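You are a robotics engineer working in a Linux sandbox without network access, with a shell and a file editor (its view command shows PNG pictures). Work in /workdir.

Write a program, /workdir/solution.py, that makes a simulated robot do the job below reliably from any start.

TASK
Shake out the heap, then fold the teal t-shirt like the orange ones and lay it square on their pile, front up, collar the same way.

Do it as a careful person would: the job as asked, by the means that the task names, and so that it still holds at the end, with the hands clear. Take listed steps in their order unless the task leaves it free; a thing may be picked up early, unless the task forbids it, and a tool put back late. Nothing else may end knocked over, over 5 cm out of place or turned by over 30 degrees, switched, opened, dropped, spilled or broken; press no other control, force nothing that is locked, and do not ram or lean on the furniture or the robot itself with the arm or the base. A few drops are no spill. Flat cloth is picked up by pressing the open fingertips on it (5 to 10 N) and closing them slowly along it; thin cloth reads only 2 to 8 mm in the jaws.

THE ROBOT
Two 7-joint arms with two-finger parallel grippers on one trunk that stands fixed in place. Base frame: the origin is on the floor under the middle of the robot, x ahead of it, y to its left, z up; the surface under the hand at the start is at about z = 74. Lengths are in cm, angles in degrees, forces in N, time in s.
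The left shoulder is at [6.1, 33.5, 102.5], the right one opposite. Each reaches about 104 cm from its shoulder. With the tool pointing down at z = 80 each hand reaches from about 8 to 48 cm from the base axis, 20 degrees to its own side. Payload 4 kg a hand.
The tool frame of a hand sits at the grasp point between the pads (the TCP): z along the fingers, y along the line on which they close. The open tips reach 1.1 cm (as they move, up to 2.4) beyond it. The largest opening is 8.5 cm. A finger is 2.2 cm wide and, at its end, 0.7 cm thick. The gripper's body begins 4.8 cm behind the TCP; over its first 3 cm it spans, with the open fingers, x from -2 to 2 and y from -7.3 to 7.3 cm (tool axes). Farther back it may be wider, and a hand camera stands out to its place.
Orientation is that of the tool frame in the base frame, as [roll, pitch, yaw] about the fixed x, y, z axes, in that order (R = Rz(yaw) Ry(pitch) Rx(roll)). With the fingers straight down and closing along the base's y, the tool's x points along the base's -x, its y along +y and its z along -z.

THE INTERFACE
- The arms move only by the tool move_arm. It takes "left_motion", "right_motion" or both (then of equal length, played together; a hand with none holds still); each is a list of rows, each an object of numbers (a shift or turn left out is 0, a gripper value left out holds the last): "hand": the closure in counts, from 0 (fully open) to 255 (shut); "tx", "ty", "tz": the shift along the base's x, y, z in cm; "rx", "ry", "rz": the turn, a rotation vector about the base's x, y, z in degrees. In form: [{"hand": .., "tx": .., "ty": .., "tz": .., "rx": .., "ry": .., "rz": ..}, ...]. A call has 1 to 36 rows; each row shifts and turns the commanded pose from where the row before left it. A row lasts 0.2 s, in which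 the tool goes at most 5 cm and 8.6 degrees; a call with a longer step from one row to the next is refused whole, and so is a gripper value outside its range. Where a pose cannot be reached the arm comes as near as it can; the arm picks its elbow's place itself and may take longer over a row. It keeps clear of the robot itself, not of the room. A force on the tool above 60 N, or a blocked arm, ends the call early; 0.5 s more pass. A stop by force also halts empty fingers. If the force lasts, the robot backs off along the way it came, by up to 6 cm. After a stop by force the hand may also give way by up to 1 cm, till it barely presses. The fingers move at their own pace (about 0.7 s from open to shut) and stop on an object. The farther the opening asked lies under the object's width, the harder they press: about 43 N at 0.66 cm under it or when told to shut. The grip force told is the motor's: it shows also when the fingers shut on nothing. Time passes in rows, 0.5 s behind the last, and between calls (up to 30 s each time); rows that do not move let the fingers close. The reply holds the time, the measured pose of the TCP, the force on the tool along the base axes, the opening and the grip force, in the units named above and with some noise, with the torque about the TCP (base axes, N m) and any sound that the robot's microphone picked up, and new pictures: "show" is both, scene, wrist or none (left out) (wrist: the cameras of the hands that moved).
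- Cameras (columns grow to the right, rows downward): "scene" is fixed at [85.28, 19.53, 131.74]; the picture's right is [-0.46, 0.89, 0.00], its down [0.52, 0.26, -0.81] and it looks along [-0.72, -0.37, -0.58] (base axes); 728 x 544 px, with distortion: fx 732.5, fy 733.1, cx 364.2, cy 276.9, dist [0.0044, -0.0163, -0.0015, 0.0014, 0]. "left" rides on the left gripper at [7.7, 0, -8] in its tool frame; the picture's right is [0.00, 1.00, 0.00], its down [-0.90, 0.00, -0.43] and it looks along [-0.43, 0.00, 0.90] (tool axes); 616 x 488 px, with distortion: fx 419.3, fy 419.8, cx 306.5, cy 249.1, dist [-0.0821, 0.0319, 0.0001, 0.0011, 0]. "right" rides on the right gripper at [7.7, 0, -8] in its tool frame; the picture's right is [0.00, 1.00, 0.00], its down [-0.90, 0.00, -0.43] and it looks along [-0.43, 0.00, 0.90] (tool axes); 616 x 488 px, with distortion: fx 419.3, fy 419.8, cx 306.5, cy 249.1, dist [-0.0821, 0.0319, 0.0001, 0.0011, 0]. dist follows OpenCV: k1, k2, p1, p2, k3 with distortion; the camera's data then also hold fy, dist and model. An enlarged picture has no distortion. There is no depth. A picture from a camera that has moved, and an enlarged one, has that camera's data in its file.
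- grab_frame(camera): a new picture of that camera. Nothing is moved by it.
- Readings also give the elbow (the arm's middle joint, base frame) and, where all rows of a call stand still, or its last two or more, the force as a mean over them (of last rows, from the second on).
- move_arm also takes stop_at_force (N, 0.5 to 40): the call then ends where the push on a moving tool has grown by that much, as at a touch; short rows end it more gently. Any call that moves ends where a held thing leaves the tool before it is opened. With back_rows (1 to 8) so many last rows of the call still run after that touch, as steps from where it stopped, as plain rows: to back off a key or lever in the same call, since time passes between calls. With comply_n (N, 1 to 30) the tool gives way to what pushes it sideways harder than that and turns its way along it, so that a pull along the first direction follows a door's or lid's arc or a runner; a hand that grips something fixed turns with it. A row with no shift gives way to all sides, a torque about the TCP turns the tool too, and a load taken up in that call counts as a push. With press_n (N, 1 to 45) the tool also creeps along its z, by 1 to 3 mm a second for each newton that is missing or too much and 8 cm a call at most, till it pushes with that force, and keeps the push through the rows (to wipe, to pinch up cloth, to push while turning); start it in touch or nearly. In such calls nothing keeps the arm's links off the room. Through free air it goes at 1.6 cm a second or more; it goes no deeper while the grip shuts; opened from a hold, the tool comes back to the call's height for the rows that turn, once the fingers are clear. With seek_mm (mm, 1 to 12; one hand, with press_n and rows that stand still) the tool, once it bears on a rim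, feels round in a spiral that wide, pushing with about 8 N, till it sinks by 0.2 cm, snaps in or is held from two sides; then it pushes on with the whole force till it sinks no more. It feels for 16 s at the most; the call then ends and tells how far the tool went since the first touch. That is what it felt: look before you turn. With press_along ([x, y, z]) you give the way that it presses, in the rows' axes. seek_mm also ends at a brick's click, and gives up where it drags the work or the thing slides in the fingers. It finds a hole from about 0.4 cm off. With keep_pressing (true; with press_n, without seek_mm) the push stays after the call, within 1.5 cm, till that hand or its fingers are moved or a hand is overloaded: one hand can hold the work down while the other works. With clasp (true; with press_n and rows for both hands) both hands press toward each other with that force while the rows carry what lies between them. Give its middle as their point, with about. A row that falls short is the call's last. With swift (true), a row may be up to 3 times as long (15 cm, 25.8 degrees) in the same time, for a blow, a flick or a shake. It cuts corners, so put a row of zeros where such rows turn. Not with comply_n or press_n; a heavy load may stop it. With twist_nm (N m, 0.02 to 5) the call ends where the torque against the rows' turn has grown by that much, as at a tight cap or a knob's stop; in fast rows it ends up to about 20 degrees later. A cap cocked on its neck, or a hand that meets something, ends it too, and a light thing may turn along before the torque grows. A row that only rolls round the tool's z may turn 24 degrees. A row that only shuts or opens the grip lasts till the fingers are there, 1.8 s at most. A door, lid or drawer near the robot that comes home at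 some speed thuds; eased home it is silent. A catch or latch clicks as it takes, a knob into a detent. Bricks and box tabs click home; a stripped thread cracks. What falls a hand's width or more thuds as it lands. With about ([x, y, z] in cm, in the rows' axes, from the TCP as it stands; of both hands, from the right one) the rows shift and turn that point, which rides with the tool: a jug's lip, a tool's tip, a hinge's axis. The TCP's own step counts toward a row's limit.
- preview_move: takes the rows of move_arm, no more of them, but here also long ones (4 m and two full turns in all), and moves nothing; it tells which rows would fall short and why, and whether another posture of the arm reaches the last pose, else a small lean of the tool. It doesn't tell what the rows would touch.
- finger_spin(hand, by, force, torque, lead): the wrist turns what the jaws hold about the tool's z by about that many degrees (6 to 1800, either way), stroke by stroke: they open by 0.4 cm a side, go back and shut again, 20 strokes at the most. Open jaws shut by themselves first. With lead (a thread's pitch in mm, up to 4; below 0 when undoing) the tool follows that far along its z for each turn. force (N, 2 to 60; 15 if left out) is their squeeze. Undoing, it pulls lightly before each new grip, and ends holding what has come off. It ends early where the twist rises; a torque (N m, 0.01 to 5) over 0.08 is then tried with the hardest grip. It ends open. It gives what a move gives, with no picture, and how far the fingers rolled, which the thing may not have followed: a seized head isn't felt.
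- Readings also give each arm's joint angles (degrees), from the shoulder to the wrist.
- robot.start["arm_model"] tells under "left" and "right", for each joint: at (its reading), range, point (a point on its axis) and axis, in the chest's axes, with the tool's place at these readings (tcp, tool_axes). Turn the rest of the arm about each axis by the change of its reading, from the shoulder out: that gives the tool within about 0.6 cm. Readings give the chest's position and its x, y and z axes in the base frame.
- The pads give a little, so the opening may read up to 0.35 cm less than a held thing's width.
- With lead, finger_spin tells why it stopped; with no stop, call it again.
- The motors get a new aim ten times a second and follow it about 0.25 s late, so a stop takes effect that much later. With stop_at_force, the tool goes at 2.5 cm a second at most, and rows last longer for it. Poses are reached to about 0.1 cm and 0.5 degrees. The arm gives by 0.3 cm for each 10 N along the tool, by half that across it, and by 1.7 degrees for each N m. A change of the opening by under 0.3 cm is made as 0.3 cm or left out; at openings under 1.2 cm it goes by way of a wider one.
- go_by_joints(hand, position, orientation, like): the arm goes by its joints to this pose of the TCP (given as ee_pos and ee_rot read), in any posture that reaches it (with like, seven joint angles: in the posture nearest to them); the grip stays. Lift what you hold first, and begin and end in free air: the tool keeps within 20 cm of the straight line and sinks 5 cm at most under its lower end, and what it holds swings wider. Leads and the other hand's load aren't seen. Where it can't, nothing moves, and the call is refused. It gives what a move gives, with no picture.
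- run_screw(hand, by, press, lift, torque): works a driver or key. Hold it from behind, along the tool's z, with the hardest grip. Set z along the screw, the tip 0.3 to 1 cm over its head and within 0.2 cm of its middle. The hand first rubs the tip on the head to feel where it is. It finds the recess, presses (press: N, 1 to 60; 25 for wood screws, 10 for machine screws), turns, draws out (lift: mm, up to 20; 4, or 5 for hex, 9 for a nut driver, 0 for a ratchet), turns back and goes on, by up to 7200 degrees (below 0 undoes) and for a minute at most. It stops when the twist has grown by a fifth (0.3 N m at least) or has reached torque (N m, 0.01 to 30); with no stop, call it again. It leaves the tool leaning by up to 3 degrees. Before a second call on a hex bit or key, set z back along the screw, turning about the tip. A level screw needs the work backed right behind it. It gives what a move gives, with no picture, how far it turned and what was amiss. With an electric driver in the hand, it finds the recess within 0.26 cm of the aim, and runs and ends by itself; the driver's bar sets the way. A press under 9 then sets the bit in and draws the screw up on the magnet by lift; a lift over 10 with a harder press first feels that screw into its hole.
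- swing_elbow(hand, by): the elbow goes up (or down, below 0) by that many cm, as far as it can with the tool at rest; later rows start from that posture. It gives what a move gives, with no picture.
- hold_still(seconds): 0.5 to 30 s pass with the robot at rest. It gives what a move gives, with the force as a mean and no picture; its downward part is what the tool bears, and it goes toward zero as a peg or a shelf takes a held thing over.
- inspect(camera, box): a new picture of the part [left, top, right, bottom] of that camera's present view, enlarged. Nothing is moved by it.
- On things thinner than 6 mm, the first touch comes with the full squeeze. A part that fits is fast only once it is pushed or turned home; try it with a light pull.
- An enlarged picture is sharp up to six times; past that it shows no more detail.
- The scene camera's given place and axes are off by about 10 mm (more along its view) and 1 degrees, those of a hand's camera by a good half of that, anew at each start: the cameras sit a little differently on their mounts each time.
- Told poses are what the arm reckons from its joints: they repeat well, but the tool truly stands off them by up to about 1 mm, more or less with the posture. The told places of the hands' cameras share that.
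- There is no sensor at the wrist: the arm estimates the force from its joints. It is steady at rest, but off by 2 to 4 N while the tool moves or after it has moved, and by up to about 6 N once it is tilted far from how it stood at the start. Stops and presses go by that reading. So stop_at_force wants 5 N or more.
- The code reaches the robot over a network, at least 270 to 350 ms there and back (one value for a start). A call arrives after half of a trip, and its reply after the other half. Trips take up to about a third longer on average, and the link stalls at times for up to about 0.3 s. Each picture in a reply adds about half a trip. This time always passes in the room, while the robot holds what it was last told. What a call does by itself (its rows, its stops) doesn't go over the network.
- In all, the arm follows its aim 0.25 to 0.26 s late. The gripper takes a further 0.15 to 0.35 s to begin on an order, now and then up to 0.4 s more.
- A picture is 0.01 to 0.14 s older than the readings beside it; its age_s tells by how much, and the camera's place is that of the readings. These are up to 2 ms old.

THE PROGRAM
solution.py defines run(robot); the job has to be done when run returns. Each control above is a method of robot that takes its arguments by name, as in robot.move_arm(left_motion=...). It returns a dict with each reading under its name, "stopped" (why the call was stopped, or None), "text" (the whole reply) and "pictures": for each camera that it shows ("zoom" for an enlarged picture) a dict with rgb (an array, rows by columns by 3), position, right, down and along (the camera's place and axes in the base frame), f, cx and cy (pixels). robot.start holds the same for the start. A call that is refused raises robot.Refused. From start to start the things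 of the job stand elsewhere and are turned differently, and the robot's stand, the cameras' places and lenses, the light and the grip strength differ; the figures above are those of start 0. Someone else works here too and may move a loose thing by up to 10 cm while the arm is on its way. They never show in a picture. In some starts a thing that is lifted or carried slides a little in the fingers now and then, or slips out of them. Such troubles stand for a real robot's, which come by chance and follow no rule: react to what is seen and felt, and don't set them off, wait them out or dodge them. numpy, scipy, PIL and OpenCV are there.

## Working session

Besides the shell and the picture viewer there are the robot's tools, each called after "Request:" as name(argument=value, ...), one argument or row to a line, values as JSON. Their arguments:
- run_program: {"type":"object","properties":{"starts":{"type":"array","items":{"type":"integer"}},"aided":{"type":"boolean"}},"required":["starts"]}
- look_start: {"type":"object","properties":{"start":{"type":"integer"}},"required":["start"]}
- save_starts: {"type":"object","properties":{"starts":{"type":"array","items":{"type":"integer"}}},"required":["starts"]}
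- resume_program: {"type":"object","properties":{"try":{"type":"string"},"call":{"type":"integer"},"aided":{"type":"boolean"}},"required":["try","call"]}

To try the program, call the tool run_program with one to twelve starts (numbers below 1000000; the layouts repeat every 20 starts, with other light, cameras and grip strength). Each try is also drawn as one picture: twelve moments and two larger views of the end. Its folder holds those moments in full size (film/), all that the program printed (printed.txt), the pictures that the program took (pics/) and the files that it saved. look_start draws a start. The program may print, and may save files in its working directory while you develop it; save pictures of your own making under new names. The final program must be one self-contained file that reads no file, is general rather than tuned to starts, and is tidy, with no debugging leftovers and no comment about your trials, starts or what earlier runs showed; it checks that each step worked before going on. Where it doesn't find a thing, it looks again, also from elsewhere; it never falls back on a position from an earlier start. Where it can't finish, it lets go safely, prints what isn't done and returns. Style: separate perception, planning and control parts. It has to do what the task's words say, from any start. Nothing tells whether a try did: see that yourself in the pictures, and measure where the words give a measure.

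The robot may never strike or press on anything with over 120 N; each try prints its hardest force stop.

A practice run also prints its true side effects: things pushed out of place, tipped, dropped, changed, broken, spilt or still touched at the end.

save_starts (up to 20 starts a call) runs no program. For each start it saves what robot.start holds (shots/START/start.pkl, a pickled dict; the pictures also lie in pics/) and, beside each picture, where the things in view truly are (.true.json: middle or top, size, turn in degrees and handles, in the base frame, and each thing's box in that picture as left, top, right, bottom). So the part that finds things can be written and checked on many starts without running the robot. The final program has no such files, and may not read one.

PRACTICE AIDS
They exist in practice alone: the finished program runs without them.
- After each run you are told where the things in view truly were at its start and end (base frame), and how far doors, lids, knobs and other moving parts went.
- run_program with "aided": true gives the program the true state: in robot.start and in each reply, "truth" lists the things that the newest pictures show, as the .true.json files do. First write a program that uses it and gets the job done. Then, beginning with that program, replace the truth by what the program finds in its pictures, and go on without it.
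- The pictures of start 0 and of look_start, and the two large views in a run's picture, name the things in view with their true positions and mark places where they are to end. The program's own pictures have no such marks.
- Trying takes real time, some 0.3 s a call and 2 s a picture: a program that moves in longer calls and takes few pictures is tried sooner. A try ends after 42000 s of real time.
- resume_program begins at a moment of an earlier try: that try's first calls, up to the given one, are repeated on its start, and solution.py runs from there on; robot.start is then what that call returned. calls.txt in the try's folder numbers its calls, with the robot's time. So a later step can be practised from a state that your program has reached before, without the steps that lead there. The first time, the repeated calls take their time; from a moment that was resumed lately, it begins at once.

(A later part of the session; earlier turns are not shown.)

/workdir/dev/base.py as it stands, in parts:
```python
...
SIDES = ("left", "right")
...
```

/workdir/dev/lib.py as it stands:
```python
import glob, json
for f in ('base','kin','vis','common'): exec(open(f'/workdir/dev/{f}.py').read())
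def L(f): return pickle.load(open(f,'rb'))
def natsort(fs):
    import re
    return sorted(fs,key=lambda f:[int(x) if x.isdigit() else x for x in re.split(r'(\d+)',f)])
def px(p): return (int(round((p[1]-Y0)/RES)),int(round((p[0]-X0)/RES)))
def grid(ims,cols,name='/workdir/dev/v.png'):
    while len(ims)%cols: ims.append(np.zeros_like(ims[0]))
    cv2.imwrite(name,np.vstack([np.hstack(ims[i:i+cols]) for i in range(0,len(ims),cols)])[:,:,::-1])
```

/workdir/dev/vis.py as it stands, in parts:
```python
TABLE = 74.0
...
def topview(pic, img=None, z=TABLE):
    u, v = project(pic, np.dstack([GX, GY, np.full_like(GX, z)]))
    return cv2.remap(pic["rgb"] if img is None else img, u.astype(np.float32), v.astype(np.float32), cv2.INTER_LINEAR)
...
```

View /workdir/dev/v.png

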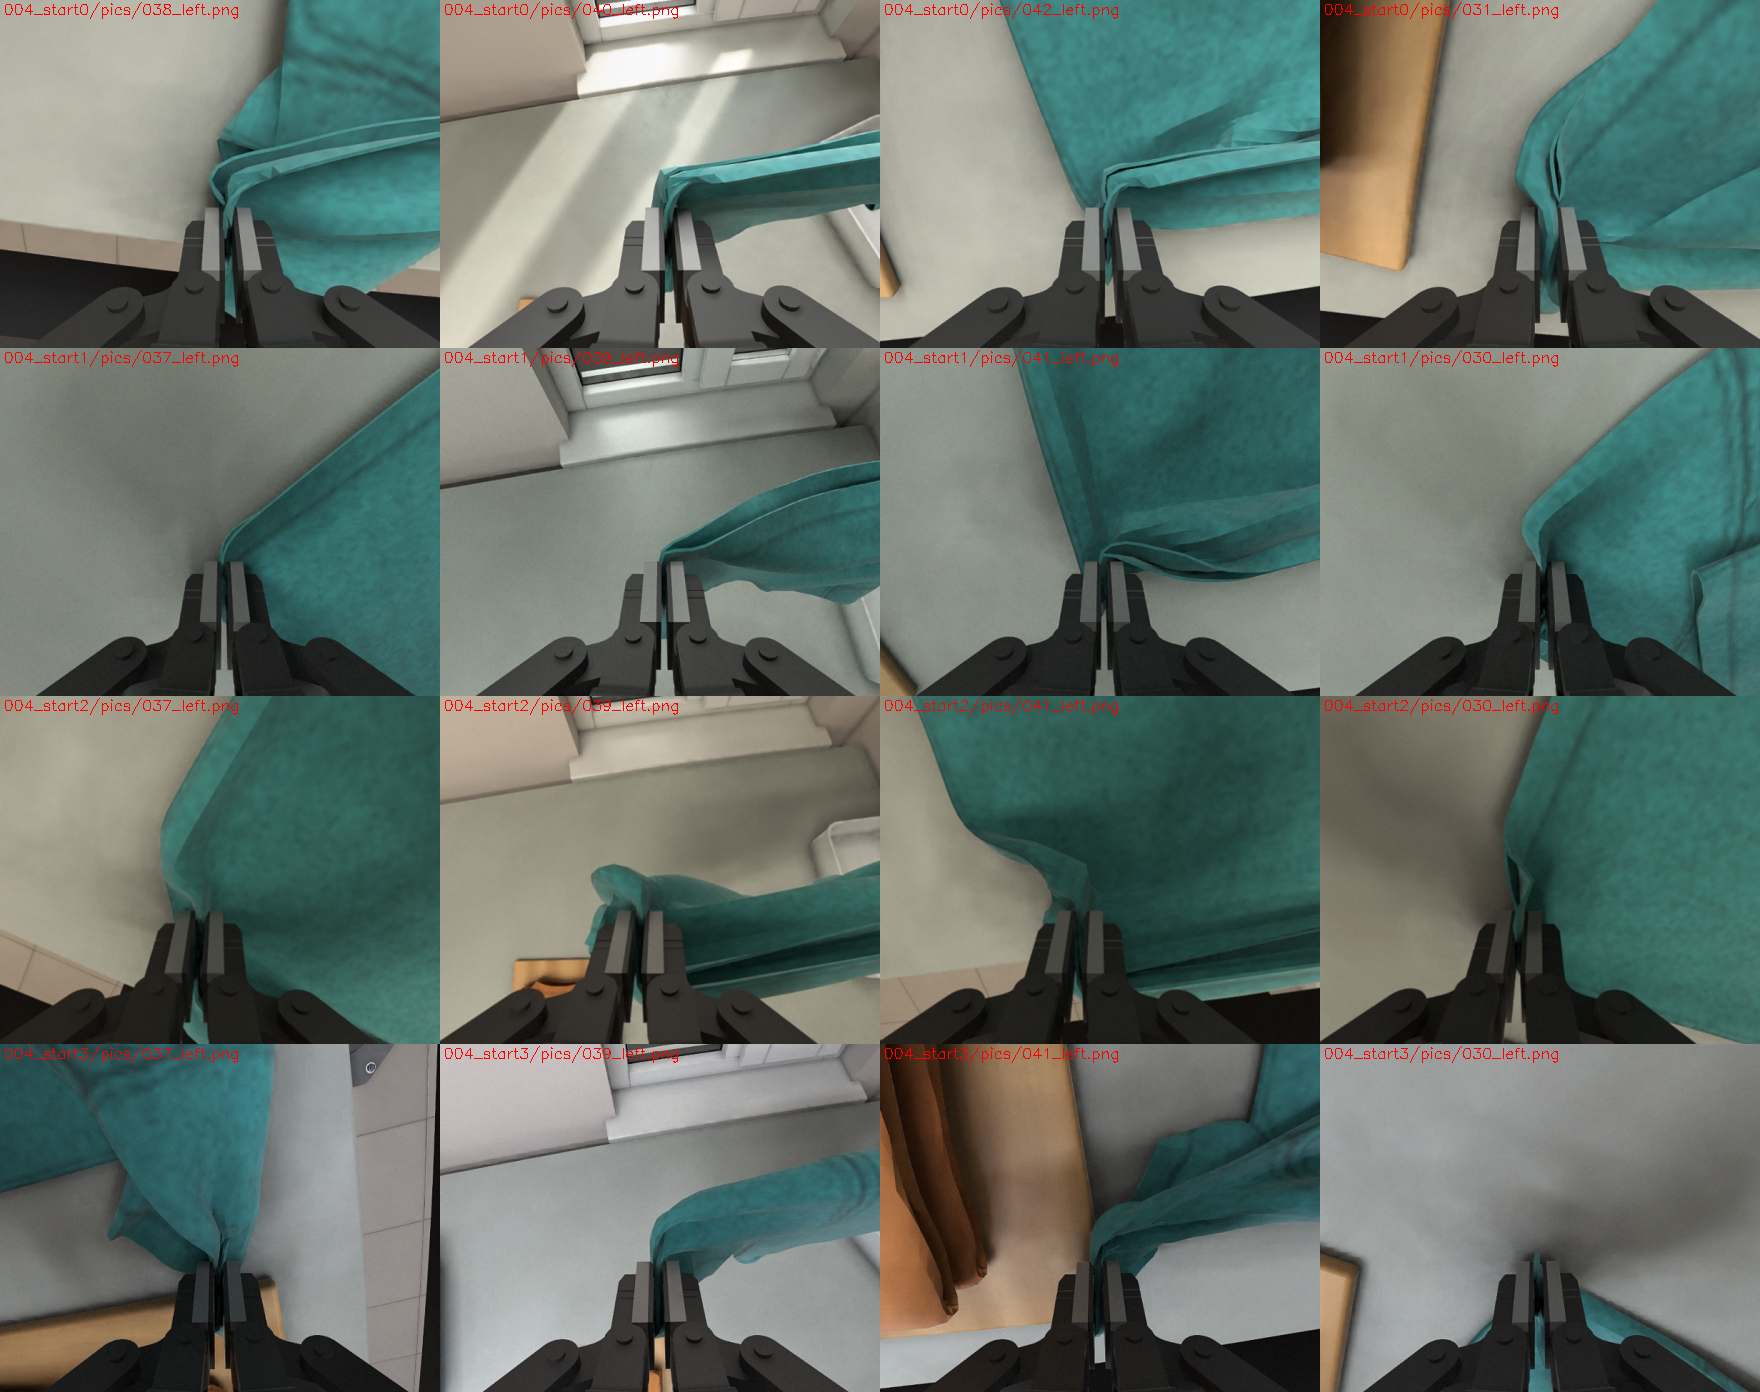

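```bash
cd /workdir; cat > dev/calib.py <<'E'
from scipy.optimize import least_squares
def cam_axes(pic): return np.column_stack([pic["right"], pic["down"], pic["along"]])
def pixel_rays(pic, uv):
    K = np.array([[pic["f"], 0, pic["cx"]], [0, pic.get("fy", pic["f"]), pic["cy"]], [0, 0, 1]])
    xy = cv2.undistortPoints(np.asarray(uv, np.float64).reshape(-1, 1, 2), K, np.asarray(pic["dist"], float)).reshape(-1, 2)
    r = np.c_[xy, np.ones(len(xy))]
    return r / np.linalg.norm(r, axis=1)[:, None]
def corrected(pic, fix):
    A = cam_axes(pic); B = A @ Rot.from_rotvec(fix[3:], degrees=True).as_matrix()
    return dict(pic, position=pic["position"] + A @ fix[:3], right=B[:, 0], down=B[:, 1], along=B[:, 2])
def ray_gap(o1, d1, o2, d2):
    n = np.cross(d1, d2); s = np.linalg.norm(n, axis=1); n = n / s[:, None]; b = o2 - o1
    t1 = np.einsum("ij,ij->i", np.cross(b, d2), n) / s; t2 = np.einsum("ij,ij->i", np.cross(b, d1), n) / s
    return np.einsum("ij,ij->i", b, n), t1, t2, s
def calibrate(views, verbose=False):
    sift = cv2.SIFT_create(900, contrastThreshold=0.008); feats = []
    for side, pic in views:
        grey = cv2.cvtColor(pic["rgb"], cv2.COLOR_RGB2GRAY)
        mask = np.full(grey.shape, 255, np.uint8); mask[300:, :190] = mask[300:, 425:] = 0
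        kp, des = sift.detectAndCompute(cv2.GaussianBlur(grey, (0, 0), 0.7), mask)
        feats.append((pixel_rays(pic, [k.pt for k in kp]), des))
    I, J, A, B = [], [], [], []
    for i in range(len(views)):
        for j in range(i):
            ms = [(m.queryIdx, m.trainIdx) for m, n in cv2.BFMatcher().knnMatch(feats[i][1], feats[j][1], k=2) if m.distance < 0.75 * n.distance]
            for a, b in ms: I.append(i); J.append(j); A.append(feats[i][0][a]); B.append(feats[j][0][b])
    I, J, A, B = map(np.array, (I, J, A, B))
    def gaps(x):
        ps = [corrected(p, x[:6] if s == "left" else x[6:]) for s, p in views]
        O = np.array([p["position"] for p in ps]); R = np.array([cam_axes(p) for p in ps])
        d1 = np.einsum("nij,nj->ni", R[I], A)
        g, t1, t2, s = ray_gap(O[I], d1, O[J], np.einsum("nij,nj->ni", R[J], B))
        return g / np.hypot(t1, t2) * 420, O[I] + t1[:, None] * d1, s
    x = np.zeros(12)
    for gate in (25, 4, 1.5):
        e, P, s = gaps(x); ok = (np.abs(e) < gate) & (s > 0.12) & (P[:, 2] > TABLE - 6) & (P[:, 2] < TABLE + 16)
        x = least_squares(lambda x: np.r_[gaps(x)[0][ok], x / 1.2], x, loss="soft_l1", f_scale=gate / 4).x
    e, P, s = gaps(x)
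    if verbose: print(len(e), ok.sum(), "rms", np.std(e[ok]).round(2), x.round(2))
    return {"left": x[:6], "right": x[6:]}, P[ok]
E
python3 - <<'E'
exec(open('dev/lib.py').read()); exec(open('dev/calib.py').read())
fixes={}
for s in range(12):
    views=[(x,L(f'runs/004_start{s}/cal{i}.pkl')['pictures'][x]) for i in range(5) for x in SIDES]
    t=time.time(); fx,P=calibrate(views,True); fixes[s]=fx
    h,e=np.histogram(P[:,2],np.arange(72,84,0.2)); print('   ',round(time.time()-t,1),'z peaks',[(round(e[i]+.1,1),h[i]) for i in np.argsort(-h)[:4]])
pickle.dump(fixes,open('dev/fix004.pkl','wb'))
ims=[]
for s,k in ((1,2),(2,2),(5,0),(9,2),(6,1),(0,2)):
    r=L(natsort(glob.glob(f'runs/004_start{s}/laid*.pkl'))[k]); a=[topview(corrected(r['pictures'][x],fixes[s][x]),z=74.3) for x in SIDES]
    im=(a[0]//2+a[1]//2).copy(); t=[t for t in r['truth'] if 'teal' in t['name']][0]
    im=cv2.resize(im,None,fx=2,fy=2,interpolation=cv2.INTER_CUBIC)
    for c,col in zip(t['own_corners']+[t['neck']],[(255,0,0),(255,0,0),(0,0,255),(0,0,255),(255,0,255)]): cv2.circle(im,tuple(2*v for v in px(c)),2,col,-1)
    ims.append(im[100:700,340:960])
grid(ims,3)
E
```

```text
1649 732 rms 0.54 [-0.44  0.45  0.46  0.02  0.37  0.31 -0.25 -0.15 -0.46  0.47 -0.09  0.37]
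    0.7 z peaks [(np.float64(78.3), np.int64(85)), (np.float64(78.5), np.int64(66)), (np.float64(78.1), np.int64(43)), (np.float64(77.9), np.int64(30))]
1100 542 rms 0.56 [-0.11 -0.06 -0.06 -0.52 -0.14 -0.38  0.53  0.02  0.    0.42 -0.28  0.23]
    0.6 z peaks [(np.float64(77.7), np.int64(33)), (np.float64(78.5), np.int64(28)), (np.float64(78.7), np.int64(26)), (np.float64(78.1), np.int64(26))]
1544 692 rms 0.55 [ 0.73  0.32  0.07  0.2   0.08 -0.01  0.43  0.    0.11 -0.43  0.89  0.11]
    0.6 z peaks [(np.float64(78.5), np.int64(75)), (np.float64(78.7), np.int64(70)), (np.float64(78.3), np.int64(50)), (np.float64(75.1), np.int64(33))]
1567 634 rms 0.54 [-0.08 -0.09 -0.22 -0.33  0.44  1.17  0.15  0.05  0.68  0.74 -0.25  0.02]
    0.7 z peaks [(np.float64(78.5), np.int64(78)), (np.float64(78.7), np.int64(50)), (np.float64(78.3), np.int64(46)), (np.float64(78.1), np.int64(33))]
1216 530 rms 0.52 [ 0.1  -0.4   0.39 -0.45  0.11  0.08 -0.82 -0.15  0.    0.29  0.11 -0.07]
    0.6 z peaks [(np.float64(78.3), np.int64(40)), (np.float64(78.5), np.int64(40)), (np.float64(78.1), np.int64(38)), (np.float64(74.9), np.int64(29))]
961 443 rms 0.59 [-0.26  0.18 -0.09 -0.25 -0.37 -0.15  0.24  0.77  0.09 -0.63  0.13  0.16]
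    0.6 z peaks [(np.float64(78.5), np.int64(42)), (np.float64(78.3), np.int64(22)), (np.float64(78.9), np.int64(19)), (np.float64(75.7), np.int64(18))]
1339 561 rms 0.54 [ 0.08 -0.89 -0.39  0.16  0.22  0.54  0.02  0.08 -0.53 -0.24 -0.07 -0.51]
    0.6 z peaks [(np.float64(78.5), np.int64(64)), (np.float64(78.3), np.int64(61)), (np.float64(78.7), np.int64(37)), (np.float64(77.9), np.int64(37))]
1281 723 rms 0.44 [-0.47  0.63 -0.36 -0.13  0.12  0.19 -0.37  0.73  0.5   0.05 -0.57 -0.55]
    0.6 z peaks [(np.float64(75.3), np.int64(44)), (np.float64(74.9), np.int64(29)), (np.float64(78.3), np.int64(29)), (np.float64(74.7), np.int64(27))]
1333 578 rms 0.53 [-0.13  0.35 -1.33  0.14 -0.2  -0.15  0.23 -0.45 -1.04 -0.54 -0.67 -0.66]
    0.6 z peaks [(np.float64(78.5), np.int64(61)), (np.float64(78.7), np.int64(40)), (np.float64(78.9), np.int64(33)), (np.float64(74.7), np.int64(29))]
1045 547 rms 0.49 [-0.05 -0.05 -0.81 -0.68  0.11  0.61 -0.07 -0.04 -1.29 -0.17  0.12 -0.07]
    0.5 z peaks [(np.float64(78.5), np.int64(49)), (np.float64(78.3), np.int64(37)), (np.float64(78.7), np.int64(37)), (np.float64(78.1), np.int64(29))]
969 368 rms 0.57 [-0.43  0.05  1.32 -0.17 -0.66  0.2   0.11 -0.32 -0.9  -0.22 -0.25  0.01]
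    0.6 z peaks [(np.float64(78.3), np.int64(45)), (np.float64(78.1), np.int64(27)), (np.float64(78.5), np.int64(22)), (np.float64(77.9), np.int64(20))]
1200 613 rms 0.49 [-0.28 -0.15 -0.66  0.41  0.04 -0.02  0.3   0.47  0.12 -0.67  0.06 -0.61]
    0.6 z peaks [(np.float64(78.5), np.int64(41)), (np.float64(78.3), np.int64(29)), (np.float64(78.1), np.int64(26)), (np.float64(77.1), np.int64(26))]
```

View /workdir/dev/v.png

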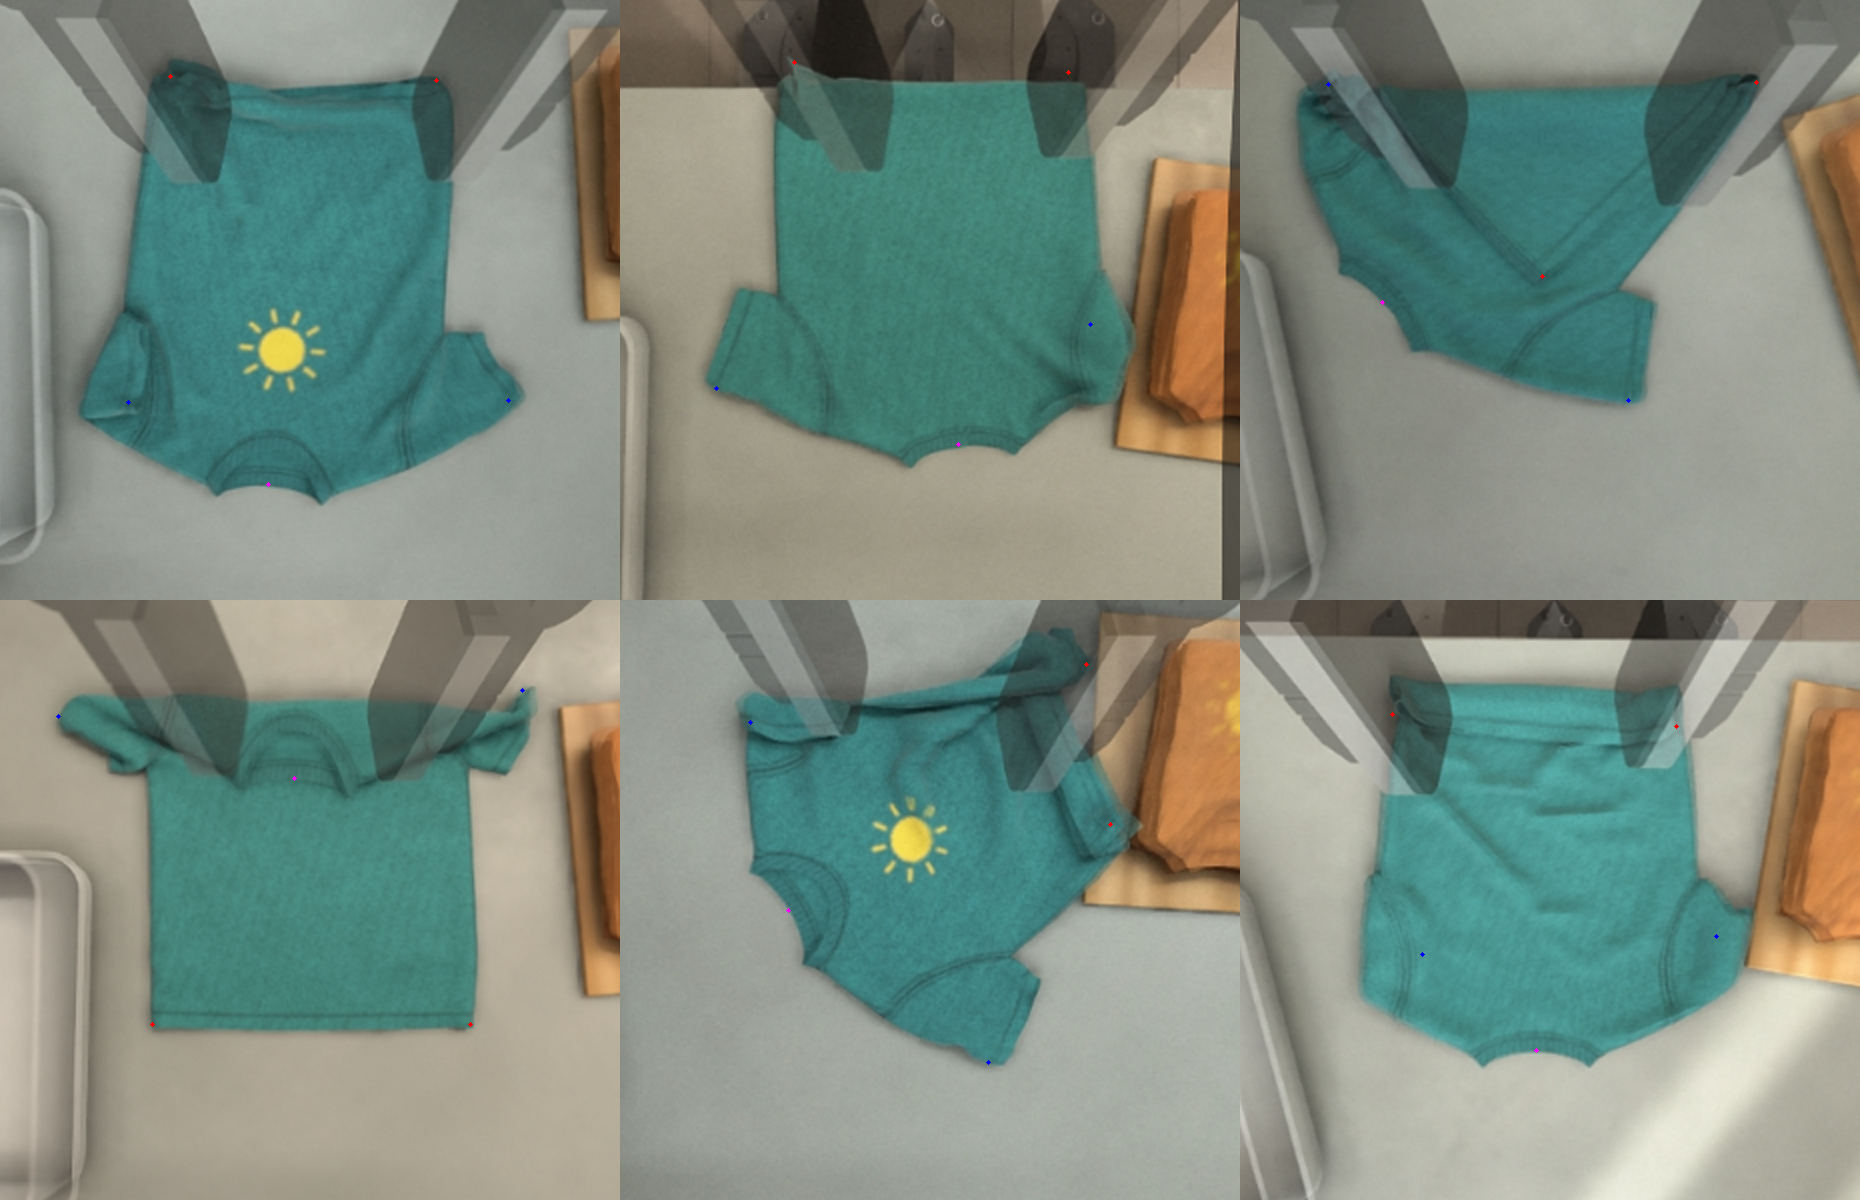

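```bash
cd /workdir; for s in 7 10; do grep -A3 '^#.*stop=[^N]' runs/004_start$s/printed.txt | sed -e "s/'corners'.*'top_z'/top/" -e "s/{'name': 'teal t-shirt', //" | cut -c1-200; done; grep -c 'stop=[^N]' runs/004_start*/printed.txt | tr '\n' ' '; python3 - <<'E'
exec(open('dev/lib.py').read()); exec(open('dev/calib.py').read())
fixes=L('dev/fix004.pkl'); ims=[]
for s in (1,2,6,7,9,11):
    r=L(f'runs/004_start{s}/cal4.pkl')
    for x in ('right','left'):
        a=topview(corrected(r['pictures'][x],fixes[s][x]))[:420]; ims.append(cv2.resize(a,None,fx=0.66,fy=0.66,interpolation=cv2.INTER_AREA))
grid(ims,4)
E
```

```text
#24 move_arm real=1563 t=96.9 stop=stopped in row 15 (left hand): the arm was blocked; the commanded pose is now the measured one
     left [60.99, 15.65, 127.93] [173.1, -42.5, -9.0] F [1.6, -17.2, -1.1] w 0.28 41.3 [14.8, 8.0, -2.0, 70.2, -1.6, 58.9, -4.8]
     right [60.56, -16.6, 128.06] [-170.6, -41.9, 10.7] F [-0.2, 14.3, -0.7] w 0.69 34.7 [3.3, 8.0, -10.7, 70.0, -7.0, 60.2, 2.0]
     truth 'centre': [61.4, -8.1, 120.1], top: 131.9, 'own_corners': [[60.1, -19.6, 103.5], [63.6, -7.1, 106.0], [62.7, 15.1, 125.8], [60.9, -12.8, 122.9]], 'lies_open': 0.17, 'neck': [58.0, -6.5, 120
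--
#26 move_arm real=1685 t=102.0 stop=stopped in row 7 (right hand): the held thing left the tool; the commanded pose is now the measured one
     left [74.27, 22.1, 114.97] [-178.3, -42.2, -9.8] F [0.0, -1.2, 0.0] w 0.28 40.7 [10.9, 23.8, 2.0, 71.8, 0.9, 42.2, -0.7]
     right [74.26, -24.1, 115.0] [178.9, -42.8, 9.1] F [1.5, 0.4, 0.1] w 0.0 0.0 [4.5, 23.4, -4.5, 72.9, 3.2, 41.0, -0.9]
     truth 'centre': [75.8, 23.8, 86.9], top: 114.9, 'own_corners': [[73.1, 28.7, 76.1], [78.6, 14.6, 79.7], [76.0, 21.9, 112.9], [87.3, 29.9, 74.3]], 'lies_open': 0.21, 'neck': [83.6, 16.1, 89.7]}
#26 move_arm real=1972 t=104.1 stop=stopped in row 20 (left hand): the held thing left the tool; the commanded pose is now the measured one
     left [31.56, 23.06, 77.93] [-177.6, 0.1, -9.8] F [0.6, -0.7, -0.1] w 0.0 0.1 [24.8, 28.7, 1.5, 137.4, 6.5, 14.6, -19.9]
     right [31.71, -25.09, 78.1] [177.0, -0.2, 9.7] F [2.0, -0.5, 2.4] w 0.24 33.7 [18.8, 28.2, -1.8, 138.6, 15.9, 14.1, -26.2]
     truth 'centre': [31.4, -20.2, 75.6], top: 80.1, 'own_corners': [[33.4, -26.5, 77.9], [44.6, -11.8, 74.2], [12.6, -19.6, 74.2], [29.3, -25.0, 76.5]], 'lies_open': 0.35, 'neck': [29.8, -29.8, 75.1]
runs/004_start0/printed.txt:0 runs/004_start1/printed.txt:0 runs/004_start10/printed.txt:1 runs/004_start11/printed.txt:0 runs/004_start2/printed.txt:0 runs/004_start3/printed.txt:0 runs/004_start4/printed.txt:2 runs/004_start5/printed.txt:0 runs/004_start6/printed.txt:1 runs/004_start7/printed.txt:2 runs/004_start8/printed.txt:0 runs/004_start9/printed.txt:0 
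```

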